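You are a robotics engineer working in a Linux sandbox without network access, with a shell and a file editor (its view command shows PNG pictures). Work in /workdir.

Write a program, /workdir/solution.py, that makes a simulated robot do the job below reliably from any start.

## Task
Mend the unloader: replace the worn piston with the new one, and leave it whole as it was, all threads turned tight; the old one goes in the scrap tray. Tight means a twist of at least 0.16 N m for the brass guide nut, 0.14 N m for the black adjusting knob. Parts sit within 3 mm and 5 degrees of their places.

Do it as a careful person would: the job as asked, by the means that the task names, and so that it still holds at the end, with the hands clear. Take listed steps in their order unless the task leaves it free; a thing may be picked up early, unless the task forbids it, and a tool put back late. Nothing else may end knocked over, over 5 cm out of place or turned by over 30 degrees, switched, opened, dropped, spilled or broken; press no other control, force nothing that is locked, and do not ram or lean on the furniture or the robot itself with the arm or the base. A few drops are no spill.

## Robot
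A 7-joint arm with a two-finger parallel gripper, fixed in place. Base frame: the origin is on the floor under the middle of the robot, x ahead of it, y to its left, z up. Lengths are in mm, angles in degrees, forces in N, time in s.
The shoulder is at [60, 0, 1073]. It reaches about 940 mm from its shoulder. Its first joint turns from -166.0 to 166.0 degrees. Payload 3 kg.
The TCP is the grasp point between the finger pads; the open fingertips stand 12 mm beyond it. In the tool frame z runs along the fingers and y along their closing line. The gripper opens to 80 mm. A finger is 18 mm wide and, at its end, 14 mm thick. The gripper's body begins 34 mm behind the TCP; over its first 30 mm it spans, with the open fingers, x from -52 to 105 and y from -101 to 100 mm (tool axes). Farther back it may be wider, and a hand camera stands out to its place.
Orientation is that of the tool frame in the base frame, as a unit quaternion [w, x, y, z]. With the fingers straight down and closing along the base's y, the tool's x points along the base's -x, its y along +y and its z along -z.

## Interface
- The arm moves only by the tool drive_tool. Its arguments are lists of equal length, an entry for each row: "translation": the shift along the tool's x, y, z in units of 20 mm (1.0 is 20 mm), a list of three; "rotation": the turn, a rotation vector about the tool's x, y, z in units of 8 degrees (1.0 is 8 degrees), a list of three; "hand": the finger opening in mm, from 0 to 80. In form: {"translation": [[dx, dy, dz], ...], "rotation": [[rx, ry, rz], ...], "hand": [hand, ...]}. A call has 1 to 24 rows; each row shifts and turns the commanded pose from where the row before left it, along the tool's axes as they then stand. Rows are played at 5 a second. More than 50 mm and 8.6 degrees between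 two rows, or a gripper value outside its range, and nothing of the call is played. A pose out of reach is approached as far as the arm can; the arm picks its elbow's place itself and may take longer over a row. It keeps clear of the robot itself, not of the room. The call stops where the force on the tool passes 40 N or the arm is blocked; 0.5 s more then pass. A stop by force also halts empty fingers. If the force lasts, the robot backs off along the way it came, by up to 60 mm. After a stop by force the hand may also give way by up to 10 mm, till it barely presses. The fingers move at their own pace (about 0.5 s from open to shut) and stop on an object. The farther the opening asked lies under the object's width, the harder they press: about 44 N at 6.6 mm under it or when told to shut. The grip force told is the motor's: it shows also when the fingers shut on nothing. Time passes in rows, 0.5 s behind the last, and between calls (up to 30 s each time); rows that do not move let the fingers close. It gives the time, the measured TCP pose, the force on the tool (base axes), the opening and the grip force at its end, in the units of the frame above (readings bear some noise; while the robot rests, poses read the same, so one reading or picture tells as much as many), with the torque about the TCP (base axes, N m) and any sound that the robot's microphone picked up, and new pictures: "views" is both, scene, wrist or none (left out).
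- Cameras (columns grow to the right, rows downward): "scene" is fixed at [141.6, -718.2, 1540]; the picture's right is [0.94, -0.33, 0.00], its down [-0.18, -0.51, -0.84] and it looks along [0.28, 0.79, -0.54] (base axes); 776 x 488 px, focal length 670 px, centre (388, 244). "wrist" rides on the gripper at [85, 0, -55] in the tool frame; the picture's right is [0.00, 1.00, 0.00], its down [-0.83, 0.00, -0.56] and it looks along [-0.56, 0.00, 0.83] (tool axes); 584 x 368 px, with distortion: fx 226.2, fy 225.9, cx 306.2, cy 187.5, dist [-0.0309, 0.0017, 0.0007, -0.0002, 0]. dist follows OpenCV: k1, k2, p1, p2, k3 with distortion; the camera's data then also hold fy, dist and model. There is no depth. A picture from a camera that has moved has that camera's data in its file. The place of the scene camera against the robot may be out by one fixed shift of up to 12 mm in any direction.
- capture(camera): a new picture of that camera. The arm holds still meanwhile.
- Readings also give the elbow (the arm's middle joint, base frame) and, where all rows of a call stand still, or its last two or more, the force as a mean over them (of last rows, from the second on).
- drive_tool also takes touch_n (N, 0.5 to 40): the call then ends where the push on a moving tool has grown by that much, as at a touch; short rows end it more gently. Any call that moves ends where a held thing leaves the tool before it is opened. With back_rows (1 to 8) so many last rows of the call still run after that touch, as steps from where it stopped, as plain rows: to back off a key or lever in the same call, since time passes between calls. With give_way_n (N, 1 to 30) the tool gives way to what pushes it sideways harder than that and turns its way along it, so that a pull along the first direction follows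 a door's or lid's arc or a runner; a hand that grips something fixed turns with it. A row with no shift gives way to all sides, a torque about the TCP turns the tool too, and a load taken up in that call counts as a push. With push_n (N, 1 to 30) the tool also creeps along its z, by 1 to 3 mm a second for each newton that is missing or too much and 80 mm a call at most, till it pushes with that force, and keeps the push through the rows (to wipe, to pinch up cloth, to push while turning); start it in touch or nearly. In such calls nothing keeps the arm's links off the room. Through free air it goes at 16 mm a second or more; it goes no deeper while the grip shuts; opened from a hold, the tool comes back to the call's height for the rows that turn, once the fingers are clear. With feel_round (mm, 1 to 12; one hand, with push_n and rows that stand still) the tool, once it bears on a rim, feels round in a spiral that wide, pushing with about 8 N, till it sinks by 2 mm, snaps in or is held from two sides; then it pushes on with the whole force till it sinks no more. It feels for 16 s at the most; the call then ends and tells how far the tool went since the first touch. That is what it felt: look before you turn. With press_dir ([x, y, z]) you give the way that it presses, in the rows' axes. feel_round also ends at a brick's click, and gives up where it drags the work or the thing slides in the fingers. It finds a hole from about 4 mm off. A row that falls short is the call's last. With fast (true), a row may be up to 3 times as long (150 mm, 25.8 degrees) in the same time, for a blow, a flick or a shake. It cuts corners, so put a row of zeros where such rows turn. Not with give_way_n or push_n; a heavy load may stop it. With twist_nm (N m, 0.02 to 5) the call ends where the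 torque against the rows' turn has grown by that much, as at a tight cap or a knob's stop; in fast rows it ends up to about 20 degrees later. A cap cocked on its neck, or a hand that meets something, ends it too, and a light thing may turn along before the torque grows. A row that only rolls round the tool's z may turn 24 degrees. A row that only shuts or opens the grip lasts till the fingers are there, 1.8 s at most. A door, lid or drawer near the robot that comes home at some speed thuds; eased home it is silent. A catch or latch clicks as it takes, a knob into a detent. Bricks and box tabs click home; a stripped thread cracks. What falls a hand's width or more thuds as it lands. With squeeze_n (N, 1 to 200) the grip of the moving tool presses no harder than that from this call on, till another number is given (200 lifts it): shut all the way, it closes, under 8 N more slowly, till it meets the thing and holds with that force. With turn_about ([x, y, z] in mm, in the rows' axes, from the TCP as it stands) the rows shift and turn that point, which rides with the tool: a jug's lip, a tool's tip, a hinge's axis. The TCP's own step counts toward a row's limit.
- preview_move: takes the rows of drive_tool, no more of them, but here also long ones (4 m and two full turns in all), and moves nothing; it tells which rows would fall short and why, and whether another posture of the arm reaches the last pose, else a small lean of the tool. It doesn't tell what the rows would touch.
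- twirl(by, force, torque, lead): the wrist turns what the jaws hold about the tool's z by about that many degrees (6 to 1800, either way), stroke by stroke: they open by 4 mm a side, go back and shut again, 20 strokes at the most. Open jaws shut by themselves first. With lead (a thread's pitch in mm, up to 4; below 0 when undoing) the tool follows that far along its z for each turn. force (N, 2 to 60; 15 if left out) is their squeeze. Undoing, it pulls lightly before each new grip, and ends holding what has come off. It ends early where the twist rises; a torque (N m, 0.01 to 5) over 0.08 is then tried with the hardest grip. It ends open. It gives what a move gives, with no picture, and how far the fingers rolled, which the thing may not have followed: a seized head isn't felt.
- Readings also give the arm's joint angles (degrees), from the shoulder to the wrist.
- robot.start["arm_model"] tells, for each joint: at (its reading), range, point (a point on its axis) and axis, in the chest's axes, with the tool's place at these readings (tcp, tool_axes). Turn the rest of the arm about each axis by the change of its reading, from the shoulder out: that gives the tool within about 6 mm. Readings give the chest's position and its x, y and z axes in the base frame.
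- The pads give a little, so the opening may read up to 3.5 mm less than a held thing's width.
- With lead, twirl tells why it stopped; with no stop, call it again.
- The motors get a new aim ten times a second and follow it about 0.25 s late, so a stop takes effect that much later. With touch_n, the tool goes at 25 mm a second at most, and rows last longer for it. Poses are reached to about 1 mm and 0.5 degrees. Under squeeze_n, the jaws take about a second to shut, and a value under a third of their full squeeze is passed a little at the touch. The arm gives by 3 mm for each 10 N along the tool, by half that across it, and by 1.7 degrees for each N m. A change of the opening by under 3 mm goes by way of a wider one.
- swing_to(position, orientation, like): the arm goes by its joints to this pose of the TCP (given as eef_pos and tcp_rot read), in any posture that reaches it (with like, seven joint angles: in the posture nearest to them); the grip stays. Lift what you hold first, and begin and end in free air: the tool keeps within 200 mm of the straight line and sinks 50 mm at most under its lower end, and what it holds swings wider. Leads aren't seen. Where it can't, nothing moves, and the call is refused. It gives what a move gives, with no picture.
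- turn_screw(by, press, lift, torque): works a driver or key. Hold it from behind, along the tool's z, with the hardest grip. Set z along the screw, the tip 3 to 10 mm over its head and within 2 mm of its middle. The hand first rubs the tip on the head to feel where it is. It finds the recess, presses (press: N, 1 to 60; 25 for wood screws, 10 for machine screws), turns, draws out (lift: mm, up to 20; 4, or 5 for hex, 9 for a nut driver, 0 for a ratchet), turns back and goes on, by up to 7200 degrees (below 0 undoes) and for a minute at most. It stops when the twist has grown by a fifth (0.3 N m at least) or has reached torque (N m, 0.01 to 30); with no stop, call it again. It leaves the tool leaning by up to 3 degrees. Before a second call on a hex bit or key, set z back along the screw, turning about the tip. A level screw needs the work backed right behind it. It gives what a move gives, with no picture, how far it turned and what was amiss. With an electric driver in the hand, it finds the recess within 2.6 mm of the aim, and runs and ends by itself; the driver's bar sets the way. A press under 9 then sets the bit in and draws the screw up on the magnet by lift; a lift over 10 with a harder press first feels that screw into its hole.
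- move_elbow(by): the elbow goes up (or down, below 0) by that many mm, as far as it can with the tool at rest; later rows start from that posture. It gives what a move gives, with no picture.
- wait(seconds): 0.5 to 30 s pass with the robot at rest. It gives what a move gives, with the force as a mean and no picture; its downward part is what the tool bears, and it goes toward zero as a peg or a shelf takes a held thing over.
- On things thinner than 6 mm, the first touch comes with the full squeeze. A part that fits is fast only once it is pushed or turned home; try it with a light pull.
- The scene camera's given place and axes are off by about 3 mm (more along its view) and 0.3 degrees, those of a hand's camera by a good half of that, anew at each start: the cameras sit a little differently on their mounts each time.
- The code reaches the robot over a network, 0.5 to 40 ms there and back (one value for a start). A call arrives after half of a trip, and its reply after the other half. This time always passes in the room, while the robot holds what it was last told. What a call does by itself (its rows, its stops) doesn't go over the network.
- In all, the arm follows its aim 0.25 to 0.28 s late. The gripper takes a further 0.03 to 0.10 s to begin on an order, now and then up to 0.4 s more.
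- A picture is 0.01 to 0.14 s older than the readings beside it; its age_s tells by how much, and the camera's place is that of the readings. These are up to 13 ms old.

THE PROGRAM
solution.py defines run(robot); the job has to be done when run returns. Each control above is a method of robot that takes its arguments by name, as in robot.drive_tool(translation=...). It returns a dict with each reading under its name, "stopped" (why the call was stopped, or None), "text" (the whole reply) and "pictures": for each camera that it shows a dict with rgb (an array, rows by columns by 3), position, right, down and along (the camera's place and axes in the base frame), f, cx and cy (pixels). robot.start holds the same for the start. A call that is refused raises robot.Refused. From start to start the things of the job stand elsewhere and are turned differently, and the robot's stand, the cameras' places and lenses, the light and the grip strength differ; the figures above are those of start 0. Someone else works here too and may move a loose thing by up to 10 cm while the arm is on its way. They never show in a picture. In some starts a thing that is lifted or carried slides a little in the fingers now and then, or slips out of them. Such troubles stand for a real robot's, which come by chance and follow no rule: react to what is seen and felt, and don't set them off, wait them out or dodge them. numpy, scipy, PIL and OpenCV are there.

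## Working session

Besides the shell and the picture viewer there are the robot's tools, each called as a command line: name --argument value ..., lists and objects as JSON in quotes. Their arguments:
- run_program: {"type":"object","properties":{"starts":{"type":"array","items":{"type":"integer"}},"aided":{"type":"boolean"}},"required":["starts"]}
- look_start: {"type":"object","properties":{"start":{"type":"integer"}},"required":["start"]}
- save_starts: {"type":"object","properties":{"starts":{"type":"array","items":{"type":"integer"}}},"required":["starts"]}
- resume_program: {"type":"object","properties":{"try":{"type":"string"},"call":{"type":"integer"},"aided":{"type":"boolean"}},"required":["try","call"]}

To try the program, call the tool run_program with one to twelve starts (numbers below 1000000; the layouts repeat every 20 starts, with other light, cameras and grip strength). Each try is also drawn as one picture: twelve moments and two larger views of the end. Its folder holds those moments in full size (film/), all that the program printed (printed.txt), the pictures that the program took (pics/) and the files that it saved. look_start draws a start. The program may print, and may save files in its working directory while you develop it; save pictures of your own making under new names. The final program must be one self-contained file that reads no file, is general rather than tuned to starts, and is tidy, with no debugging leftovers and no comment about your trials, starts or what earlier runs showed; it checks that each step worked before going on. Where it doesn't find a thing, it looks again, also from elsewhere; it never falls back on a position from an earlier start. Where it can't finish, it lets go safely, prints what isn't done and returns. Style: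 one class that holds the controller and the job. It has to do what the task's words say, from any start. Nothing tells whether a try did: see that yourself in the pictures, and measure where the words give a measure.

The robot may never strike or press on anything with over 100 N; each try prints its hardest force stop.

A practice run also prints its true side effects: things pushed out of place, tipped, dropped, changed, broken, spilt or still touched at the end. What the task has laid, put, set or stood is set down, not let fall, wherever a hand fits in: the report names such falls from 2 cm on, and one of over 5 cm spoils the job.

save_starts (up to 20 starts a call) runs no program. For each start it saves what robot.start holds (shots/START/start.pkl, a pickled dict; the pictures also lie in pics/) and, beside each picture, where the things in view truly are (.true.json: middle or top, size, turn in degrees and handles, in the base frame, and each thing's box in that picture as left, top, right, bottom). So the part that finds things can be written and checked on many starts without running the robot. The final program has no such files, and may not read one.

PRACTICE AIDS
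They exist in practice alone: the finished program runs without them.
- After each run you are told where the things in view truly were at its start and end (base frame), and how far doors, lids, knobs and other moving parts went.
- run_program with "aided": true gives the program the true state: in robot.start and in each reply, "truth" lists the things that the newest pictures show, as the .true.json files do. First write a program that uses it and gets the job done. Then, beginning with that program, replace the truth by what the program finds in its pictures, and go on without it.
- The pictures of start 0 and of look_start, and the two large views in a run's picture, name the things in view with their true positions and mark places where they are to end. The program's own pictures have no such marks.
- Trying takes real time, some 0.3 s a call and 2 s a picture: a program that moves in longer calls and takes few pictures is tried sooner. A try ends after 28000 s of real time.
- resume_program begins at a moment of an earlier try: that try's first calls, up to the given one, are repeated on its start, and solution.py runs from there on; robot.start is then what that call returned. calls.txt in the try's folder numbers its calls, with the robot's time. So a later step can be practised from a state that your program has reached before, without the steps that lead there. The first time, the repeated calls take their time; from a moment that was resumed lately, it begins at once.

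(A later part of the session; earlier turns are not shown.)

```bash
cd /workdir; cat -n src/d_job.py | sed -n 400,900p
```

```text
   400	    def avoid(self, point, radius):
   401	        self.spots = self.spots[np.linalg.norm(self.spots - point, axis=1) > radius]
   402	
   403	    def forget_failures(self):
   404	        self.spots, self.failed_stations = BENCH_SPOTS, []
   405	
   406	    def pick_up(self, name):
   407	        shape = THINGS[name]
   408	        if on_valve(shape, self.places[name]):
   409	            return self.pick_off_valve(name)
   410	        plan = self.plan_grasp(name)
   411	        if not plan:
   412	            return self.make_room(name)
   413	        station, height, width, room = plan
   414	        self.failed_stations.append(station.copy())
   415	        self.travel(station)
   416	        self.open_fingers(width + room)
   417	        top = outward(self.places[name], shape.corners)[:, 2].max()
   418	        for gap, creep in ((top + 26 - station[2], 2), (0, 8)):
   419	            before = self.places[name]
   420	            if self.lower(raised(station, gap), creep) > 6:
   421	                self.places.pop(name)
   422	                raise RuntimeError(f"something is in the way of the {name}")
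   423	            if not self.sight(name, before, self.look()) and gap and leaning(before) < 6 and not station[4]:
   424	                self.places.pop(name)
   425	                raise RuntimeError(f"the {name} is no longer where it was")
   426	            station[:2] += (outward(self.places[name], height * UP) - outward(before, height * UP))[:2]
   427	        if self.reply["force"][2] > 2 or np.linalg.norm(station - self.station) > 1.5:
   428	            self.move([*station[:2], self.station[2] + 0.5, *station[3:]], pace=2, touch_n=4)
   429	        grasp = squared(np.linalg.inv(self.tool) @ self.places[name], height)
   430	        self.close_fingers(name, width)
   431	        self.held, self.grasp = name, flipped(shape, grasp) if shape.reversible and grasp[2, 2] > 0 else grasp
   432	        self.failed_stations.pop()
   433	
   434	    def pick_off_valve(self, name):
   435	        shape, pose = THINGS[name], self.places[name]
   436	        yaw = (heading(pose[:, 0]) + shape.flat_yaw + 45) % shape.flats - 45 if shape.flats else 0
   437	        station = [0, 0, shape.seat[2, 3] + shape.grip, yaw, 0]
   438	        self.travel(station)
   439	        self.open_fingers(shape.width + 20)
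   440	        if self.lower(station, 10) > 6:
   441	            raise RuntimeError(f"something is in the way of the {name}")
   442	        self.fitted.discard(name)
   443	        if shape.flats:
   444	            self.stroke_starts[name] = np.array([0, 0, self.tool[2, 3] + 1, yaw, 0])
   445	            self.unscrew(name)
   446	        else:
   447	            self.close_fingers(name, shape.width)
   448	            self.held, self.grasp = name, np.linalg.inv(self.tool) @ shape.seat
   449	
   450	    def placing(self, spot, yaw, tilt):
   451	        """The station at which the held part rests on a spot."""
   452	        hand = rested(THINGS[self.held], hand_pose([0, 0, 0, yaw, tilt]) @ self.grasp) @ np.linalg.inv(self.grasp)
   453	        return np.array([*(hand[:3, 3] + spot), yaw, tilt])
   454	
   455	    def plan_set_down(self):
   456	        """The spot and station that leave the held part nearest to upright, of those that have room.
   457	
   458	        A part that has to lie is best laid so that the tilted hand can take it from its top end afterward.
   459	        """
   460	        shape, scrap, load = THINGS[self.held], self.held == "worn piston", self.load_points()
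   461	        spots = outward(self.places["tray"], TRAY_SPOTS) if scrap else self.spots
   462	        home = spots[0] if scrap else [BENCH_SPOTS[0, 0], 0, 0]
   463	        options = []
   464	        for yaw, tilt in lattice(range(-90, 226, 45), range(-50, 66, 5)):
   465	            station = self.placing([0, 0, 0], yaw, tilt)
   466	            pose, visits = hand_pose(station) @ self.grasp, [(station, load)]
   467	            askew = abs(wrapped(leaning(pose), 90))
   468	            cost = 60 * (leaning(settled(pose)) + askew) + abs(tilt) + 5 * abs(yaw)
   469	            if leaning(pose) > 45 and not scrap:
   470	                x, y, _ = outward(pose, shape.waists[0][0] * UP)
   471	                visits.insert(0, ([x, y, 16, hand_yaw(heading(pose[:, 2])), 50], hand_points(shape.width + 20)))
   472	            if askew < 22 and outward(hand_pose(station), load)[:, 2].min() > -3:
   473	                options += [(50 * margin - cost - abs(spot - home) @ [4, 1, 0], np.r_[spot, 0, 0], visits, margin)
   474	                            for spot in spots for margin in ((4,) if scrap else (20, 7))]
   475	        for count, (_, spot, visits, margin) in itertools.product((2, 1), best_first(options)):
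   476	            if all(self.has_room(station + spot, bulk, self.others(), margin) for station, bulk in visits[-count:]):
   477	                return spot[:3], visits[-1][0] + spot
   478	        self.forget_failures()
   479	        raise RuntimeError(f"there is no room to set the {self.held} down")
   480	
   481	    def spot_is_free(self, spot, view):
   482	        if self.held == "worn piston":
   483	            if self.sight("tray", self.places["tray"], view):
   484	                return True
   485	            self.places["tray"] = next(self.candidates("tray"))
   486	        elif not cluttered(view, [spot])[0]:
   487	            return True
   488	        self.avoid(spot, 35)
   489	        return False
   490	
   491	    def set_down(self):
   492	        """Sets the held part down: the worn piston in the tray, any other on a bare spot of the bench."""
   493	        name = self.held
   494	        spot, station = self.plan_set_down()
   495	        self.failed_stations.append(station)
   496	        self.travel(station)
   497	        self.failed_stations.pop()
   498	        view, spot_in_sight = self.look(), leaning(self.grasp) > 180 - SLIGHT_TILT
   499	        if self.has_slid(view) or (spot_in_sight and not self.spot_is_free(spot, view)):
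   500	            return
   501	        if not 5 < self.lower(raised(station, -35), 50) < 65:
   502	            self.avoid(spot, 35)
   503	            raise RuntimeError(f"the {name} does not come to rest where it should")
   504	        self.places[name] = frame(spot) @ rested(THINGS[name], settled(self.tool @ self.grasp))
   505	        self.open_fingers(self.reply["gripper_width"] + 4)
   506	        self.open_fingers(THINGS[name].width + 20)
   507	
   508	    def insert(self):
   509	        """Lowers the held part to its seat or thread, feeling round wherever it catches on a rim."""
   510	        shape = THINGS[self.held]
   511	        yaw = self.stroke_starts[self.held][3] + 180 if shape.flats else 0
   512	        self.travel([0, 0, 0, yaw, 0])
   513	        self.has_slid(self.look())
   514	        tilt = np.degrees(np.arctan2(self.grasp[0, 2], -self.grasp[2, 2]))
   515	        depth, slack = (THREAD_DEPTH, 4) if shape.flats else (0, 9)
   516	        for x, y in FEELING:
   517	            goal = self.placing([x, y, shape.seat[2, 3] + depth - 4], yaw, tilt)
   518	            self.move([*goal[:2], self.station[2] + 2, yaw, tilt], pace=3)
   519	            if self.lower(goal, 120) < 4 + slack:
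   520	                return
   521	        raise RuntimeError(f"the {self.held} does not go in")
   522	
   523	    # ------------------------------------------------------------ threads
   524	
   525	    def turn(self, name, angle, rate, pull=0, **options):
   526	        """Turns a part about the valve's axis, following its thread, and tells whether nothing stopped it."""
   527	        start, rise = self.station, pull + angle * THREAD_DEPTH / THREAD_ANGLE
   528	        free = self.move([*outward(frame(rise * UP, angle), start[:3]), start[3] + angle, 0], rate=rate, **options)
   529	        self.engaged[name] += start[3] - self.station[3]
   530	        return free
   531	
   532	    def regrip(self, name, turn):
   533	        """Takes hold of a threaded part anew, at that angle from where its strokes begin."""
   534	        if not self.opening:
   535	            self.open_fingers(THINGS[name].width + 15)
   536	        goal = self.stroke_starts[name] + [0, 0, 0, turn, 0]
   537	        self.move([*goal[:3], self.station[3], 0], pace=3)
   538	        self.move([*self.station[:3], *goal[3:]], rate=22)
   539	        self.close_fingers(name, THINGS[name].width)
   540	
   541	    def comes_free(self, name):
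   542	        """Pulls lightly on a threaded part, and holds it from then on if it follows."""
   543	        shape, start = THINGS[name], self.station
   544	        foot = frame([0, 0, shape.seat[2, 3] + THREAD_DEPTH], start[3] - shape.flat_yaw)
   545	        grasp = np.linalg.inv(self.tool) @ foot
   546	        risen = any(self.move(raised(start, 12), pace=1.5, touch_n=8) for _ in range(2))
   547	        if risen and self.reply["force"][2] > -5:
   548	            self.held, self.grasp, self.engaged[name] = name, grasp, 0
   549	        else:
   550	            self.move(start)
   551	        return self.held == name
   552	
   553	    def unscrew(self, name):
   554	        _, _, height, first, _ = self.stroke_starts[name]
   555	        self.regrip(name, 0)
   556	        for _ in range(60):
   557	            if self.station[3] > first + 175:
   558	                self.regrip(name, self.station[3] - first - 180)
   559	            angle = min(self.engaged[name] - 20, first + 180 - self.station[3])
   560	            if angle < 5:
   561	                self.turn(name, 25, 2.5, pull=height + 2.2 - self.station[2], twist_nm=STIFF_NM)
   562	            elif self.turn(name, angle, 21, twist_nm=TIGHT_NM + STIFF_NM):
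   563	                continue
   564	            if self.comes_free(name):
   565	                return
   566	        raise RuntimeError(f"the {name} does not come off")
   567	
   568	    def screw_on(self, name):
   569	        """Starts the thread under a light push, runs it down, and tightens it in small steps."""
   570	        first = self.stroke_starts[name][3]
   571	        self.held = None
   572	        if abs(self.station[4]) > 0.5 or np.hypot(*self.station[:2]) > 1.5:
   573	            self.regrip(name, 180)
   574	        self.engaged[name] = 0
   575	        small_steps = 0 if self.turn(name, -180, 16, push_n=5, twist_nm=STIFF_NM) else 5
   576	        if self.comes_free(name):
   577	            raise RuntimeError(f"the {name}'s thread has not caught")
   578	        while self.reply["torque"][2] < TIGHT_NM:
   579	            if self.engaged[name] > THREAD_ANGLE + 360:
   580	                raise RuntimeError(f"the {name} does not come tight")
   581	            if self.station[3] < first + (5 if self.engaged[name] < THREAD_ANGLE - 90 else -12):
   582	                self.regrip(name, self.station[3] - first + 180)
   583	            angle = min(THREAD_ANGLE - 25 - self.engaged[name], self.station[3] - first)
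   584	            if angle < 5 or small_steps > 0:
   585	                self.turn(name, -3, 3)
   586	                small_steps -= 1
   587	            elif not self.turn(name, -angle, 21, twist_nm=STIFF_NM):
   588	                small_steps = 5
   589	        if self.engaged[name] < THREAD_ANGLE - 120:
   590	            raise RuntimeError(f"the {name} jams before it is home")
   591	
   592	    # ------------------------------------------------------------ the steps
   593	
   594	    def take_off(self, name):
   595	        """Tells whether the part stands on the bench, or if worn is in the tray; if not, takes it there."""
   596	        pose = self.locate(name)
   597	        corners = outward(pose, THINGS[name].corners)
   598	        if name == "worn piston":
   599	            done = (abs(inward(self.places["tray"], corners)[:, :2]) < [68, 58]).all()
   600	        else:
   601	            done = leaning(pose) < 6 and corners[:, 2].min() < 2.5
   602	        if not done:
   603	            self.pick_up(name)
   604	        return done
   605	
   606	    def put_on(self, name):
   607	        """Tells whether the part is seen to sit in the valve after being fitted; if not, fits it."""
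   608	        shape, pose = THINGS[name], self.locate(name)
   609	        if name in self.fitted and on_valve(shape, pose) and pose[2, 3] < shape.seat[2, 3] + 3:
   610	            return True
   611	        self.pick_up(name)
   612	        if self.held == name and leaning(self.grasp) > 174:
   613	            self.insert()
   614	            self.places[name] = shape.seat
   615	            if shape.flats:
   616	                self.screw_on(name)
   617	            self.open_fingers(shape.width + 20)
   618	            self.fitted.add(name)
   619	        return False
   620	
   621	    def let_go(self):
   622	        """Opens shut fingers, once whatever is between them rests on something."""
   623	        if not self.opening:
   624	            if self.reply["gripper_width"] > 5:
   625	                self.lower([*self.station[:2], 0, *self.station[3:]], 300)
   626	            self.open_fingers(self.reply["gripper_width"] + 15)
   627	
   628	    def persist(self, step, *arguments):
   629	        """Repeats a step till it finds its work done. What is left in the hand is set down first."""
   630	        self.forget_failures()
   631	        for _ in range(ATTEMPTS):
   632	            try:
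   633	                if self.held:
   634	                    self.set_down()
   635	                if not self.held:
   636	                    self.let_go()
   637	                    self.unwind()
   638	                    if step(*arguments):
   639	                        return True
   640	            except (RuntimeError, self.robot.Refused) as setback:
   641	                print(f"Setback: {setback}")
   642	        return False
   643	
   644	    def withdraw(self):
   645	        self.travel(OVERVIEW if self.places else self.station)
   646	        return True
   647	
   648	    def mend(self):
   649	        steps = [("find the valve", self.find_valve), ("measure its place", self.calibrate),
   650	                 ("find the tray and the new piston", self.survey)]
   651	        steps += [(f"take off the {name}", self.take_off, name) for name in (*OUTER_PARTS, "worn piston")]
   652	        steps += [(f"fit the {name}", self.put_on, name) for name in ("new piston", *reversed(OUTER_PARTS))]
   653	        steps += [("see that the worn piston is in the tray", self.take_off, "worn piston")]
   654	        while steps and self.persist(*steps[0][1:]):
   655	            steps.pop(0)
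   656	        if not self.persist(self.withdraw) and self.held:
   657	            self.held = None
   658	            self.persist(self.withdraw)
   659	        print("Not done: " + "; ".join(step[0] for step in steps) if steps else "The unloader is mended.")
   660	
   661	
   662	def run(robot):
   663	    UnloaderRepair(robot).mend()
```

```bash
cd /workdir; cat src/a_geom.py src/b_shapes.py
```

```text
import itertools
from types import SimpleNamespace as Record

import cv2
import numpy as np
from scipy.spatial.transform import Rotation

UP = np.array([0.0, 0.0, 1.0])


# ---------------------------------------------------------------- poses (4 x 4, mm and degrees)

def frame(position=(0, 0, 0), yaw=0.0, lean=0.0, spin=0.0):
    """A pose whose z axis leans from the upright toward the heading `yaw`."""
    pose = np.eye(4)
    pose[:3, :3] = Rotation.from_euler("ZYZ", [yaw, lean, spin], degrees=True).as_matrix()
    pose[:3, 3] = position
    return pose


def nudged(pose, step):
    """The pose shifted by step[:3] and turned about its origin by the rotation vector step[3:]."""
    pose = pose.copy()
    pose[:3, 3] += step[:3]
    pose[:3, :3] = Rotation.from_rotvec(step[3:], degrees=True).as_matrix() @ pose[:3, :3]
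    return pose


def outward(pose, points):
    return np.asarray(points, float) @ pose[:3, :3].T + pose[:3, 3]


def inward(pose, points):
    return (np.asarray(points, float) - pose[:3, 3]) @ pose[:3, :3]


def unit(vectors):
    return vectors / (np.linalg.norm(vectors, axis=-1, keepdims=True) + 1e-12)


def heading(vector):
    return float(np.degrees(np.arctan2(vector[1], vector[0])))


def leaning(pose):
    return float(np.degrees(np.arccos(np.clip(pose[2, 2], -1, 1))))


def swung(pose, direction):
    """The pose turned by the shortest way, of less than a right angle, till its z axis has that direction."""
    normal = np.cross(pose[:3, 2], unit(direction))
    return nudged(pose, [0, 0, 0, *(unit(normal) * np.degrees(np.arcsin(np.linalg.norm(normal))))])


def settled(pose):
    """The pose tipped to stand or to lie, whichever is nearer."""
    return swung(pose, pose[:3, 2] * (UP if abs(pose[2, 2]) > 0.7 else 1 - UP))


def wrapped(angle, period=360):
    return (angle + period / 2) % period - period / 2


def lattice(*axes):
    return np.array(list(itertools.product(*axes)), float)


# ---------------------------------------------------------------- shapes, as the edges they show

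def polygon(radius, sides=24, x=0.0, y=0.0):
    angles = np.arange(sides) * 2 * np.pi / sides
    return np.c_[x + radius * np.cos(angles), y + radius * np.sin(angles)]


def oblong(x0, x1, y0, y1):
    return np.array([[x0, y0], [x1, y0], [x1, y1], [x0, y1]], float)


def line(corners, face=UP, wall=0, spacing=4):
    """Edge samples (point, tangent, two face normals) along a line drawn on a face."""
    corners = np.array(corners, float)
    edges = []
    for a, b in zip(corners, corners[1:]):
        count = int(np.ceil(np.linalg.norm(b - a) / spacing))
        along = unit(b - a)
        for share in (np.arange(count) + 0.5) / count:
            edges.append([a + share * (b - a), along, face * np.ones(3), wall * np.cross(along, UP)])
    return Record(edges=np.array(edges), limb=np.zeros(len(edges), bool), hulls=[], corners=corners)


def rim(corners, z, face=UP, wall=1):
    """A level loop. With wall=0 it is a mark on the face; with face=0, a band round the wall."""
    return line([[x, y, z] for x, y in (*corners, corners[0])], face, wall)


def prism(corners, z0, z1):
    """A convex upright prism: its two rims, its limbs, and the half spaces that bound it."""
    sides = np.roll(corners, -1, axis=0) - corners
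    normals = unit(np.c_[sides[:, 1], -sides[:, 0], np.zeros(len(sides))])
    hull = np.r_[np.c_[normals, (normals[:, :2] * corners).sum(1)], [[0, 0, 1, z1], [0, 0, -1, -z0]]]
    count = int(np.ceil((z1 - z0) / 4))
    edges = [[[*corner, z0 + (z1 - z0) * (i + 0.5) / count], UP, before, after]
             for corner, before, after in zip(corners, np.roll(normals, 1, axis=0), normals)
             for i in range(count)]
    limbs = Record(edges=np.array(edges), limb=np.ones(len(edges), bool), hulls=[hull],
                   corners=np.zeros((0, 3)))
    return joined(limbs, rim(corners, z0, -UP), rim(corners, z1))


def joined(*shapes, screens=()):
    """One shape out of several. Screens hide what lies behind them but show no edges."""
    return Record(edges=np.concatenate([shape.edges for shape in shapes]),
                  limb=np.concatenate([shape.limb for shape in shapes]),
                  corners=np.concatenate([shape.corners for shape in shapes]),
                  hulls=[hull for shape in (*shapes, *screens) for hull in shape.hulls])


def clear_of(points, things, margin):
    """Whether the points keep the margin from all of the (shape, pose) things."""
    return all((inward(pose, points) @ hull[:, :3].T - hull[:, 3]).max(1).min() > margin
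               for shape, pose in things for hull in shape.hulls)


# ---------------------------------------------------------------- pictures

DIRECTIONS = 12


def camera_of(picture):
    return np.r_[np.column_stack([picture[key] for key in ("right", "down", "along", "position")]), [[0, 0, 0, 1]]]


def make_view(picture, camera, screens=()):
    """A picture as brightness, yellowness and redness, with its camera and what hides things."""
    rgb = cv2.GaussianBlur(np.asarray(picture["rgb"], np.float32), (0, 0), 0.7)
    rgb /= np.median(rgb[::4, ::4], axis=(0, 1)) + 1
    colour = rgb @ np.array([[1 / 3, 1 / 3, 1 / 3], [0.5, 0.5, -1], [1, -1, 0]], np.float32).T
    lens = (picture["f"], picture.get("fy", picture["f"]), picture["cx"], picture["cy"],
            *picture.get("dist", np.zeros(5)))
    return Record(colour=colour, camera=camera, lens=lens, screens=list(screens), heeded=True, maps={})


def project(view, points):
    fx, fy, cx, cy, k1, k2, p1, p2, k3 = view.lens
    seen = inward(view.camera, points)
    x, y = np.moveaxis(np.clip(seen[..., :2] / np.maximum(seen[..., 2:], 1), -2, 2), -1, 0)
    r = x * x + y * y
    bulge = 1 + r * (k1 + r * (k2 + r * k3))
    return np.stack([cx - 0.5 + fx * (x * bulge + 2 * p1 * x * y + p2 * (r + 2 * x * x)),
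                     cy - 0.5 + fy * (y * bulge + p1 * (r + 2 * y * y) + 2 * p2 * x * y)], -1)


def framed(view, pixels):
    return ((pixels > 2) & (pixels < np.array(view.colour.shape[1::-1]) - 3)).all(-1)


def sample(image, pixels):
    """The image's values at a two-dimensional array of pixels."""
    return cv2.remap(image, pixels.astype(np.float32), None, cv2.INTER_CUBIC,
                     borderMode=cv2.BORDER_REPLICATE)


def hidden(view, points, screens):
    """Which of the points lie behind one of the (shape, pose) screens."""
    behind = np.zeros(len(points), bool)
    for shape, pose in screens:
        start, eye = inward(pose, points), inward(pose, view.camera[:3, 3])
        for hull in shape.hulls:
            gap = hull[:, 3] - 0.1 - start @ hull[:, :3].T
            rate = (eye - start) @ hull[:, :3].T + 1e-9
            enters = np.where(rate < 0, gap / rate, 0).max(1)
            leaves = np.where(rate > 0, gap / rate, 1).min(1)
            behind |= enters < leaves
    return behind


def facing(view, shape, pose):
    """Indices of the shape's edge samples that are turned toward the camera."""
    sight = inward(pose, view.camera[:3, 3]) - shape.edges[:, :1]
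    first, second = (shape.edges[:, 2:] * sight).sum(2).T > 0
    return np.flatnonzero(np.where(shape.limb, first ^ second, first | second))


def outline(view, shape, pose, screens=()):
    """Indices of the shape's edge samples that the view shows, their pixels and normals."""
    shown = facing(view, shape, pose)
    points, tangents = shape.edges[shown, 0], shape.edges[shown, 1]
    placed = outward(pose, points)
    pixels = project(view, placed)
    along = unit(project(view, outward(pose, points + 0.1 * tangents)) - pixels)
    free = framed(view, pixels) & ~hidden(view, placed, [(shape, pose), *view.screens, *screens])
    return shown[free], pixels[free], along[free, ::-1] * [1, -1]


def nearest_edges(view, pixels, normals, reach):
    """How far along each normal the likeliest edge of the picture lies, and how clear it is."""
    steps = np.arange(-2 * reach - 1, 2 * reach + 1.01, 0.5)
    line = pixels[:, None] + steps[:, None] * normals[:, None]
    aside = (normals[:, ::-1] * [1, -1])[:, None]
    left, middle, right = (sample(view.colour, line + side * aside) for side in (-1, 0, 1))
    profile = (left + 2 * middle + right) / 4
    slope = np.linalg.norm(profile[:, 2:] - profile[:, :-2], axis=2)
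    skew = np.linalg.norm(right - left, axis=2)[:, 2:-2] / 2
    before, here, after = slope[:, :-2], slope[:, 1:-1], slope[:, 2:]
    strength = np.maximum(here - skew, 0) * ((here >= before) & (here > after))
    clarity = strength ** 2 / (strength ** 2 + 0.03 ** 2)
    shift = steps[2:-2] + 0.25 * (after - before) / np.maximum(2 * here - before - after, 1e-6)
    merit = clarity * strength ** 0.3 * np.exp(-0.5 * (steps[2:-2] / reach) ** 2)
    best = np.arange(len(pixels)), merit.argmax(1)
    return np.clip(shift[best], steps[0], steps[-1]), clarity[best]


def align(arrange, spread, reaches=(4, 3, 2, 1.5, 1, 1)):
    """Finds the parameters at which the edges of arrange(parameters) meet those of the pictures.

    arrange gives a list of (view, shape, pose, screens); spread is each parameter's likely size.
    Also gives the share of the outline that the pictures bear out.
    """
    spread = np.asarray(spread, float)
    values, match = np.zeros(len(spread)), 0.0
    for reach in reaches:
        varied = [arrange(values + step) for step in 0.01 * np.eye(len(values))]
        found = []
        for i, (view, shape, pose, screens) in enumerate(arrange(values)):
            shown, pixels, normals = outline(view, shape, pose, screens)
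            if len(shown) >= 8:
                moved = [project(case[i][0], outward(case[i][2], case[i][1].edges[shown, 0])) for case in varied]
                slopes = ((np.array(moved) - pixels) * normals).sum(2).T / 0.01
                found.append((slopes, *nearest_edges(view, pixels, normals, reach)))
        if not found:
            return values, 0.0
        slopes, shifts, clarity = (np.concatenate(column) for column in zip(*found))
        step = np.zeros(len(values))
        for width in (1.5 * reach, reach, 0.6 * reach):
            weights = clarity / (1 + ((shifts - slopes @ step) / width) ** 2) ** 2
            normal = (slopes.T * weights) @ slopes + np.diag(4 / spread ** 2)
            step = np.linalg.solve(normal, (slopes.T * weights) @ shifts - 4 * values / spread ** 2)
        values = values + step
        match = float(np.mean(clarity * np.exp(-0.5 * (shifts - slopes @ step) ** 2)))
    return values, match


def ridges(view):
    """For each direction of an edge's normal: how plainly such an edge runs through each heeded pixel."""
    gx, gy = (cv2.Sobel(view.colour, -1, *order) / 8 for order in ((1, 0), (0, 1)))
    angles = np.arange(DIRECTIONS, dtype=np.float32) * np.float32(np.pi / DIRECTIONS)
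    slopes = np.array([np.linalg.norm(gx * np.cos(a) + gy * np.sin(a), axis=2) for a in angles])
    excess = np.maximum(slopes - np.roll(slopes, DIRECTIONS // 2, axis=0), 0) ** 2
    return view.heeded * excess / (cv2.dilate(slopes.max(0), np.ones((3, 3))) ** 2 + 0.03 ** 2)


def widened(maps, slack):
    disc = cv2.getStructuringElement(cv2.MORPH_ELLIPSE, (2 * slack + 1,) * 2)
    return np.array([cv2.blur(cv2.dilate(layer, disc), (3, 3)) for layer in maps])


def changes(view, earlier):
    """The view, heeding only what lies near an edge that an earlier one from about the same place lacks."""
    fresh = (ridges(view) - 2 * widened(ridges(earlier), 3)).max(0)
    return Record(**{**vars(view), "heeded": widened([fresh], 4)[0] > 0.4, "maps": {}})


def edge_maps(view, slack):
    if slack not in view.maps:
        maps = widened(ridges(view), slack)
        view.maps[slack] = maps - 0.7 * maps.mean(0)
    return view.maps[slack]


def tinted(view, tint):
    """Mask of the heeded pixels whose brightness, yellowness and redness lie within the tint's bounds."""
    if tint not in view.maps:
        shade = view.colour.copy()
        shade[..., 1:] /= shade[..., :1] + 0.05
        low, high = np.transpose(tint)
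        view.maps[tint] = ((shade > low) & (shade < high)).all(2) & view.heeded
    return view.maps[tint]


def scan(view, shape, pose, shifts, slack, screens=()):
    """How well the view's edges and colours support the shape at each of the shifts from the pose."""
    shown, _, normals = outline(view, shape, pose, screens)
    if len(shown) < 15:
        return np.zeros(len(shifts))
    some = slice(None, None, len(shown) // 100 + 1)
    points = shape.edges[shown[some], 0]
    inner = (points - shape.middle) * [0.8, 0.8, 0.95] + shape.middle
    angles = np.arctan2(normals[some, 1], normals[some, 0])
    bins = np.round(angles * DIRECTIONS / np.pi).astype(int) % DIRECTIONS
    pixels = project(view, outward(pose, [points, inner])[:, None] + shifts[:, None])
    inside = framed(view, pixels)
    x, y = np.moveaxis(np.round(pixels * inside[..., None]).astype(int), -1, 0)
    values = [edge_maps(view, slack)[bins, y[0], x[0]], tinted(view, shape.tint)[y[1], x[1]]]
    edges, tint = (values * inside).mean(2)
    return edges * np.minimum(1, tint / 0.4) * min(1, len(shown) / len(facing(view, shape, pose)) / 0.45)


def best_first(entries):
    return sorted(entries, key=lambda entry: -entry[0])


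def ranked(views, shape, poses, shifts, slack, screens=()):
    """(support, pose) for each pose at its best shift, best first."""
    found = []
    for pose in poses:
        support = np.mean([scan(view, shape, pose, shifts, slack, screens) for view in views], 0)
        found.append((support.max(), nudged(pose, [*shifts[support.argmax()], 0, 0, 0])))
    return best_first(found)


def around(radius, step):
    steps = np.arange(-radius, radius + step / 2, step)
    return lattice(steps, steps, [0])


def refine(views, shape, pose, spread, screens=(), axes=np.eye(3)):
    """The pose fitted to the views, and its match.

    spread tells how far it may shift along and turn about each of the axes, and spin about its own.
    """
    free = np.flatnonzero(spread)
    middle = frame(shape.middle)

    def posed(values):
        step = np.zeros(7)
        step[free] = values
        moved = nudged(pose @ middle, np.r_[axes @ step[:3], axes @ step[3:6]])
        return moved @ frame(-shape.middle, step[6])

    values, match = align(lambda values: [(view, shape, posed(values), screens) for view in views],
                          np.take(spread, free))
    return posed(values), match


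def search(views, shape, postures, screens):
    """(support, pose) of the shape's likeliest places on the whole bench, best first."""
    shifts, likely = around(30, 3), []
    for view in views:
        mask, found = cv2.blur(tinted(view, shape.tint).astype(np.float32), (15, 15)), []
        for tile in lattice(range(-240, 241, 60), range(-480, 361, 60), [0]):
            here = []
            for pose in frame(tile) @ np.array(postures):
                pixels = project(view, outward(pose, 10 * UP) + shifts)
                marked = framed(view, pixels) & (sample(mask, pixels[None])[0] > 0.1)
                if marked.any():
                    here += ranked([view], shape, [pose], shifts[marked], 1, screens)
            found += best_first(fit for fit in here if clear_of(outward(fit[1], [shape.middle]), screens, -5))[:2]
        likely += best_first(found)[:6]
    fitted = [refine(views, shape, pose, [8, 8, 0, 2, 2, 10, 0], screens)[0] for _, pose in likely]
    return ranked(views, shape, fitted, around(0, 1), 1, screens)


def cluttered(view, spots):
    """Which spots of the bench the view shows to have something on them."""
    contrast = cv2.morphologyEx(cv2.blur(view.colour, (3, 3)), cv2.MORPH_GRADIENT, np.ones((5, 5)))
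    pixels = project(view, np.asarray(spots)[:, None] + around(30, 2))
    return (np.linalg.norm(sample(contrast, pixels), axis=2) > 0.2).any(1)


# ---------------------------------------------------------------- the things (z from each one's foot)

def thing(shape, tint, **facts):
    low, high = shape.corners.min(0), shape.corners.max(0)
    return Record(**vars(shape), middle=(low + high) / 2, tint=tint, **facts)


def ring(radius, hole, z0, z1):
    return joined(prism(polygon(radius), z0, z1), rim(polygon(hole, 16), z1, wall=0),
                  rim(polygon(hole, 16), z0, -UP, wall=0))


def knob_shape():
    lobes = polygon(1, 32) * (25.9 + 1.5 * np.cos(np.arange(32) * np.pi / 2))[:, None]
    head = prism(lobes, 52, 76.3)
    head.hulls = prism(polygon(26.9, 8), 52, 76.3).hulls
    head.edges = head.edges[head.edges[:, 0, 2] > 52]
    head.limb = np.ones(len(head.edges), bool)
    bands = [rim(polygon(24), z, face=0) for z in (7.5, 12.6)]
    return joined(prism(polygon(23.7), 0, 54), head, *bands, rim(polygon(19.5), 0, -UP, wall=0))


def valve_shape():
    bolts = [polygon(6, 12, x, y) for x, y in lattice((-41.1, 41.1), (-51, 51))]
    body = [prism(oblong(-51, 51, -61, 61), 0, 7), prism(oblong(-30, 30, -28, 28), 0, 30),
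            prism(oblong(-22, 22, -24, 24), 0, 55), prism(oblong(-12, 12, -34, 34), 0, 49),
            prism(oblong(-9, 9, -48, 48), 0, 45), prism(polygon(19), 0, 71)]
    label = rim(oblong(-50.9, -36.4, -38.3, 38.3), 7.2, wall=0)
    return joined(rim(oblong(-51.6, 51.6, -61.8, 61.8), 7.2), label, *[rim(bolt, 11.5) for bolt in bolts],
                  screens=body + [prism(bolt[::2], 0, 11.4) for bolt in bolts])


def tray_shape():
    walls = [oblong(-68, -64, -58, 58), oblong(64, 68, -58, 58), oblong(-68, 68, -58, -54), oblong(-68, 68, 54, 58)]
    tray = prism(oblong(-68.5, 68.5, -58.3, 58.3), 0, 30)
    tray.hulls = joined(*[prism(wall, 0, 30) for wall in walls]).hulls
    return tray


def leaflet_shape():
    border = line([[0, -210, 320], [0, -210, 0], [0, 210, 0], [0, 210, 320]], np.array([-1, 0, 0]))
    return joined(border, screens=[prism(oblong(0, 150, -210, 210), -100, 320)])


def nut_shape():
    return joined(prism(polygon(17.4, 6), 9, 22.6), prism(polygon(11.8), 0.3, 9.5),
                  rim(polygon(6.5, 16), 22.6, wall=0), rim(polygon(6.5, 16), 0.3, -UP, wall=0))


def finger_shape():
    lines = ([[-9, 17.5, -23.8], [-9, 8.05, -5.95], [9, 8.05, -5.95]],
             [[9, 9.4, -5], [9, 9.4, 9.5], [9, 14.4, 9.5], [9, 14.4, -5]],
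             [[9, 16.6, -7.1], [9, 27, -23]])
    return joined(*[line(corners, np.array([1, 0, -1]), spacing=1.5) for corners in lines])


def part(shape, tint, seat, length, grip, squeeze, waists, ends, flats=0, reversible=False):
    """A loose part. In the valve its foot is at the height `seat`, and it is held `grip` above its foot.

    Once fallen, it is taken across one of its `waists` or between two `ends`, each given as its height
    on the part, its width, and how far the grasp point stays short of the part's axis.
    A threaded part has a flat every `flats` degrees, and one faces the fingers at the yaw `flat_yaw`.
    """
    shape = Record(**{**vars(shape), "corners": np.r_[shape.corners, [0 * UP, length * UP]]})
    return thing(shape, tint, seat=frame(seat * UP), grip=grip, squeeze=squeeze, width=waists[0][1], waists=waists,
                 ends=ends, flats=flats, flat_yaw=flats / 2 - 90, reversible=reversible)


def piston(tint):
    shape = joined(prism(polygon(12.1), 0.6, 20.7), prism(polygon(6, 16), 20.7, 90.5))
    return part(shape, tint, seat=40, length=92, grip=74, squeeze=40,
                waists=[(64, 12, 0), (82, 12, 0), (36, 12, 0), (11, 24, 9)], ends=[(11, 21, 18)])


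ANY = (-9, 9)
WHITE = ((1.1, 9), (-0.25, 0.05), (-0.2, 0.02))
PAPER = ((1.1, 9), (-0.25, 0.15), (-0.2, 0.1))
BLACK = ((0, 0.8), (-0.4, -0.03), (-0.2, 0.1))
STEEL = ((0.9, 9), (-0.25, 0.1), (-0.3, 0.1))
BROWN = ((0, 1.3), (-0.08, 0.35), (0.06, 0.5))
BRASS = (ANY, (0.14, 9), (0.03, 0.4))
SLATE = (ANY, (-0.6, -0.1), (-9, -0.08))
BLUE = (ANY, (-9, -0.5), ANY)
RED = (ANY, ANY, (0.5, 9))

FINGER = finger_shape()
FINGER_BULK = joined(prism(oblong(-10, 10, 0, 16), -9, 10.5), prism(oblong(-11, 11, 8, 24), -18, -6),
                     prism(oblong(-12, 12, 12, 28), -45, -14))
THINGS = {
    "valve": thing(valve_shape(), SLATE),
    "leaflet": thing(leaflet_shape(), PAPER),
    "tray": thing(tray_shape(), RED),
    "holder": thing(joined(prism(oblong(-26, 26, -26, 26), 0, 18), rim(polygon(13.3), 18, wall=0)), WHITE),
    "knob": part(knob_shape(), BLACK, seat=62, length=79, grip=66, squeeze=35,
                 waists=[(66, 51, 0), (30, 47, 0)], ends=[], flats=45),
    "collar": part(ring(12.6, 6.8, 0.6, 10.5), WHITE, seat=117, length=11, grip=15, squeeze=25,
                   waists=[(5.5, 25, 6)], ends=[(5.5, 11, 9)], reversible=True),
    "spring": part(ring(11, 8, 2, 26.7), BLUE, seat=89, length=28, grip=17, squeeze=25,
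                   waists=[(18, 22, 0)], ends=[(14, 28, 10)], reversible=True),
    "nut": part(nut_shape(), BRASS, seat=66, length=23, grip=29, squeeze=35,
                waists=[(17, 30, 0)], ends=[(11.5, 23, 7)], flats=60),
    "worn piston": piston(BROWN),
    "new piston": piston(STEEL),
}
VALVE, KNOB = THINGS["valve"], THINGS["knob"]


def rested(shape, pose):
    """The pose shifted so that the shape rests on the bench with its middle over the origin."""
    x, y, _ = outward(pose, shape.middle)
    return frame([-x, -y, -outward(pose, shape.corners)[:, 2].min()]) @ pose


def flipped(shape, pose):
    return pose @ frame(2 * shape.middle, lean=180)


def postures(shape, slopes=(90,)):
    """The ways in which a part can stand on the bench, or lie with its axis at one of the slopes."""
    leans = (0,) if shape.reversible else (0, 180)
    standing = [frame(yaw=yaw, lean=lean) for lean in leans for yaw in range(0, shape.flats or 1, 15)]
    lying = [frame(yaw=yaw, lean=slope, spin=shape.flats / 2)
             for yaw in range(0, 180 * len(leans), 10) for slope in slopes]
    return [rested(shape, pose) for pose in standing + lying]


def on_valve(shape, pose):
    return np.hypot(*pose[:2, 3]) < 5 and leaning(pose) < 10 and pose[2, 3] < shape.seat[2, 3] + 10


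def spot_valve(view, heights):
    """(support, pose) of the plate with the knob over it, tried at each blue patch and bench height."""
    density = cv2.GaussianBlur(tinted(view, VALVE.tint).astype(np.float32), (0, 0), 14)
    rows, columns = np.nonzero((density == cv2.dilate(density, np.ones((31, 31)))) & (density > 0.08))
    fx, fy, cx, cy = view.lens[:4]
    eye = view.camera[:3, 3]
    found = []
    for i in np.argsort(-density[rows, columns])[:16]:
        ray = view.camera[:3, :3] @ [(columns[i] - cx) / fx, (rows[i] - cy) / fy, 1]
        poses = [frame(eye + ray * (z - eye[2]) / min(ray[2], -0.1), yaw)
                 for z in heights for yaw in range(-45, 46, 15)]
        for _, pose in ranked([view], VALVE, poses, around(54, 6), 2)[:2]:
            pose, _ = refine([view], VALVE, pose, [30, 30, 30, 0, 0, 10, 0], [(KNOB, pose @ KNOB.seat)])
            below = scan(view, VALVE, pose, around(0, 1), 1, [(KNOB, pose @ KNOB.seat)])[0]
            above = ranked([view], KNOB, [pose @ KNOB.seat], around(3, 3), 1)[0][0]
            found.append((below * min(1, 0.3 + above / 0.25), pose))
    return max(found, key=lambda entry: entry[0], default=(0, None))
```

```bash
cd /workdir; cat dev/lg.sh; ls runs/042_start368; grep -n "no longer\|blocked\|missed\|no room\|DROP" runs/042_start368/log.txt | head -30; wc -l runs/042_start368/log.txt; cat dev/spy.py
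```

```text
#!/bin/bash
# lg.sh run pattern before after [nth]
f=/workdir/runs/$1/log.txt; n=$(grep -n "$2" $f | sed -n ${5:-1}p | cut -d: -f1)
sed -n $((n-$3)),$((n+$4))p $f | sed 's/(the readings are from after the stop)//; s/; the commanded pose is now the measured one//; s/  */ /g; s/ view -> / /; s/ P\[[^]]*\]//; s/ yaw [-0-9.]*//; s/(1 is at the shoulder)//' | cut -c1-${W:-230}
aim.txt
calls.txt
film
film.png
log.txt
pics
printed.txt
solution.py
v001.pkl
v002.pkl
v003.pkl
v004.pkl
v005.pkl
v006.pkl
v007.pkl
v008.pkl
v009.pkl
v010.pkl
v011.pkl
v012.pkl
v013.pkl
v014.pkl
v015.pkl
v016.pkl
v017.pkl
v018.pkl
v019.pkl
v020.pkl
v021.pkl
v022.pkl
v023.pkl
v024.pkl
v025.pkl
v026.pkl
v027.pkl
v028.pkl
v029.pkl
v030.pkl
v031.pkl
v032.pkl
v033.pkl
v034.pkl
v035.pkl
v036.pkl
v037.pkl
v038.pkl
v039.pkl
v040.pkl
v041.pkl
v042.pkl
v043.pkl
v044.pkl
v045.pkl
v046.pkl
v047.pkl
v048.pkl
v049.pkl
v050.pkl
v051.pkl
v052.pkl
v053.pkl
v054.pkl
v055.pkl
v056.pkl
v057.pkl
v058.pkl
v059.pkl
v060.pkl
v061.pkl
v062.pkl
v063.pkl
v064.pkl
v065.pkl
v066.pkl
v067.pkl
v068.pkl
v069.pkl
v070.pkl
v071.pkl
v072.pkl
v073.pkl
v074.pkl
v075.pkl
v076.pkl
v077.pkl
v078.pkl
v079.pkl
v080.pkl
v081.pkl
v082.pkl
v083.pkl
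v084.pkl
v085.pkl
v086.pkl
v087.pkl
v088.pkl
v089.pkl
v090.pkl
v091.pkl
v092.pkl
v093.pkl
v094.pkl
v095.pkl
v096.pkl
v097.pkl
v098.pkl
v099.pkl
v100.pkl
v101.pkl
v102.pkl
v103.pkl
v104.pkl
v105.pkl
v106.pkl
v107.pkl
v108.pkl
v109.pkl
v110.pkl
v111.pkl
v112.pkl
v113.pkl
v114.pkl
v115.pkl
v116.pkl
v117.pkl
v118.pkl
v119.pkl
v120.pkl
v121.pkl
v122.pkl
v123.pkl
v124.pkl
v125.pkl
v126.pkl
v127.pkl
v128.pkl
v129.pkl
42: 143  DROP knob [ -6.4  -0.3 225.1] call 73
70: 213  DROP collar [ -9.2 -10.3 174.9] call 114
156: 462  DROP worn piston [ -4.   13.9 199.1] call 247
207: 594   DROP new piston [  3.8 -13.6 196.3] call 315
290: 829 PRINT Setback: the nut is no longer where it was
307: 878 PRINT Setback: the hand's way is blocked
324: 930 PRINT Setback: the hand's way is blocked
341: 982 PRINT Setback: the hand's way is blocked
350:1011 PRINT Setback: the fingers missed the nut
2589:1098 PRINT Setback: there is no room to set the nut down
4781:1098 PRINT Setback: there is no room to set the nut down
6973:1098 PRINT Setback: there is no room to set the nut down
6973 runs/042_start368/log.txt


# ======== dev instrumentation
import pickle as _pk, time as _tm, builtins as _bi, traceback as _tb
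np.set_printoptions(suppress=True, precision=1, linewidth=200)
_f = open('log.txt', 'w'); _S = Record(job=None, truth={}, n=0, depth=0, calls=0, said=[])
_NAMES = {'new piston':'new piston','worn piston':'worn piston','black adjusting knob':'knob','blue spring':'spring','white thrust collar':'collar','brass guide nut':'nut','scrap':'tray'}
def _log(*a):
    _bi.print('%4.0f' % _S.job.reply['time_s'] + ' ' * _S.depth, *a, file=_f); _f.flush()
def print(*a):
    _log('PRINT', *a); _bi.print(*a); _count(a[0])
def _count(text):
    _S.said.append(text)
    if _S.said.count(text) > (2 if 'seen' in text or 'room' in text else 7): raise SystemExit('DEV ABORT ' + text)
def _pose(n, p):
    m = outward(p, THINGS[n].middle); return f"{m} lean {leaning(p):.0f} hd {heading(p[:,2] if 6<leaning(p)<174 else p[:,0]):.0f}"
def _true(n):
    t = _S.truth.get(n)
    return f"TRUE {inward(_S.job.origin, t.get('centre', t.get('top')))} tilt {t.get('tilt')} yaw {t.get('yaw')}" if t else ''
def _fmt(v):
    if isinstance(v, Record): return 'view'
    if isinstance(v, np.ndarray) and v.shape == (4, 4): return f"P{v[:3,3]}"
    if isinstance(v, (list, tuple)): return '(' + ','.join(_fmt(x) for x in v) + ')'
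    if isinstance(v, float): return '%.1f' % v
    return str(v)
def _wrap(name, enter=False):
    fn = getattr(UnloaderRepair, name, None)
    if fn is None: return
    def w(self, *a, **k):
        if enter: _log('>', name, *map(_fmt, a), 'call', _S.calls)
        _S.depth += 1; t = _tm.process_time()
        try:
            r = fn(self, *a, **k)
            if name == 'study': r = best_first(r)
        finally: _S.depth -= 1
        x = ''
        if name == 'sight': x = 's=%.2f ' % _S.support + (_pose(a[0], self.places[a[0]]) if r else '') + ' ' + _true(a[0])
        if name == 'study':
            _log('study', a[0], a[1], '-> ()', ('s=%.2f ' % r[0][0] + _pose(a[0], r[0][1]) if r else 'none'), _true(a[0])); return r
        if name == 'has_slid': x = 'm=%.2f ' % _S.match + _pose(self.held, self.tool @ self.grasp) + ' fit ' + _pose(self.held, _S.fit) + ' ' + _true(self.held)
        if name in ('lower', 'turn', 'close_fingers', 'comes_free'): x = f"{station_of(self.tool)} F{self.reply['force']} Tz{self.reply['torque'][2]} w{self.reply['gripper_width']} g{self.reply['finger_force']}"
        if name == 'calibrate': x = f"{self.origin[:3,3]} {heading(self.origin[:,0]):.2f} {self.mount[:3,3]} " + _true('knob')
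        if not enter or x: _log(name, *map(_fmt, a), '->', _fmt(r), x, '[%.0fs]' % (_tm.process_time() - t) if _tm.process_time() - t > 3 else '')
        return r
    setattr(UnloaderRepair, name, w)
for _n in 'sight study find_fixture has_slid lower turn close_fingers comes_free calibrate plan_grasp plan_set_down spot_is_free'.split(): _wrap(_n)
for _n in 'take_off put_on pick_up set_down insert screw_on unscrew make_room'.split(): _wrap(_n, True)
_scan, _ranked, _refine, _search, _spot = scan, ranked, refine, search, spot_valve
def scan(*a, **k):
    r = _scan(*a, **k); _S.support = r.max(); return r
def ranked(*a, **k):
    r = _ranked(*a, **k); _S.support = r[0][0] if r else 0; return r
def refine(*a, **k):
    r = _refine(*a, **k); _S.fit, _S.match = r; return r
def search(view, shape, *a, **k):
    t = _tm.process_time(); r = _search(view, shape, *a, **k)
    _log('search', [(round(float(s), 2), outward(p, shape.middle).round().tolist(), round(leaning(p))) for s, p in r[:4]], '%.0fs' % (_tm.process_time() - t)); return r
def spot_valve(*a):
    r = _spot(*a); _log('spot_valve %.2f' % r[0], _fmt(r[1])); return r
_look = UnloaderRepair.look
def _look2(self):
    v = _look(self); _S.n += 1
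    _pk.dump(dict(rgb=self.reply['pictures']['wrist']['rgb'], lens=v.lens, camera=v.camera, tool=self.tool, w=self.reply['gripper_width'], places=self.places, held=self.held, grasp=self.grasp, origin=self.origin, truth=_S.truth), open('v%03d.pkl' % _S.n, 'wb'))
    _log('look', _S.n, station_of(self.tool), 'J', *np.round(self.reply['joint angles']).astype(int)); return v
UnloaderRepair.look = _look2
_ta = UnloaderRepair.track_aim
def _ta2(self, asked, height_known):
    if height_known and np.linalg.norm(self.reply['force']) < 2: _bi.print(*(self.tool - asked)[:3, 3], *Rotation.from_matrix(self.tool[:3, :3] @ asked[:3, :3].T).as_rotvec(degrees=True), file=open('aim.txt', 'a'))
    _ta(self, asked, height_known)
UnloaderRepair.track_aim = _ta2
class _Robot:
    def __init__(s, r): s.r = r; s.start = r.start; s.Refused = r.Refused; s.seen = set()
    def __getattr__(s, n):
        def f(**k):
            if n == 'drive_tool': k = _tamper(s.r, k)
            o = getattr(s.r, n)(**k); _S.calls += 1
            for t in o.get('truth') or []:
                if t['name'] in _NAMES: _S.truth[_NAMES[t['name']]] = t
            e = [l for l in o['text'].split('\n') if l.split(':')[0] not in ('time_s','eef_pos','tcp_rot','force','mean force','torque','gripper_width','finger_force','joint angles','elbow','chest position','chest axes','pictures','truth','stops so far',"joints allow a turn about the tool's z of")]
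            e = ' | '.join(e)
            if e and ('heard' in e or 'left' in e or 'as was asked' not in e and 'amount asked' not in e) and (n != 'preview_move' or 'short' in e): _log('  *', n, e[:300], *([o['force'], o['torque'], 'call', _S.calls, {a: b for a, b in k.items() if a not in ('translation','rotation','hand')}, np.sum(k['translation'],0)*20, np.sum(k['rotation'],0)*8] if n == 'drive_tool' else []))
            s.seen.add(e)
            return o
        return f
def _tamper(r, k): return k
def run(robot):
    _S.job = UnloaderRepair(_Robot(robot))
    try: _S.job.mend()
    except Exception: _log(_tb.format_exc()); raise
```

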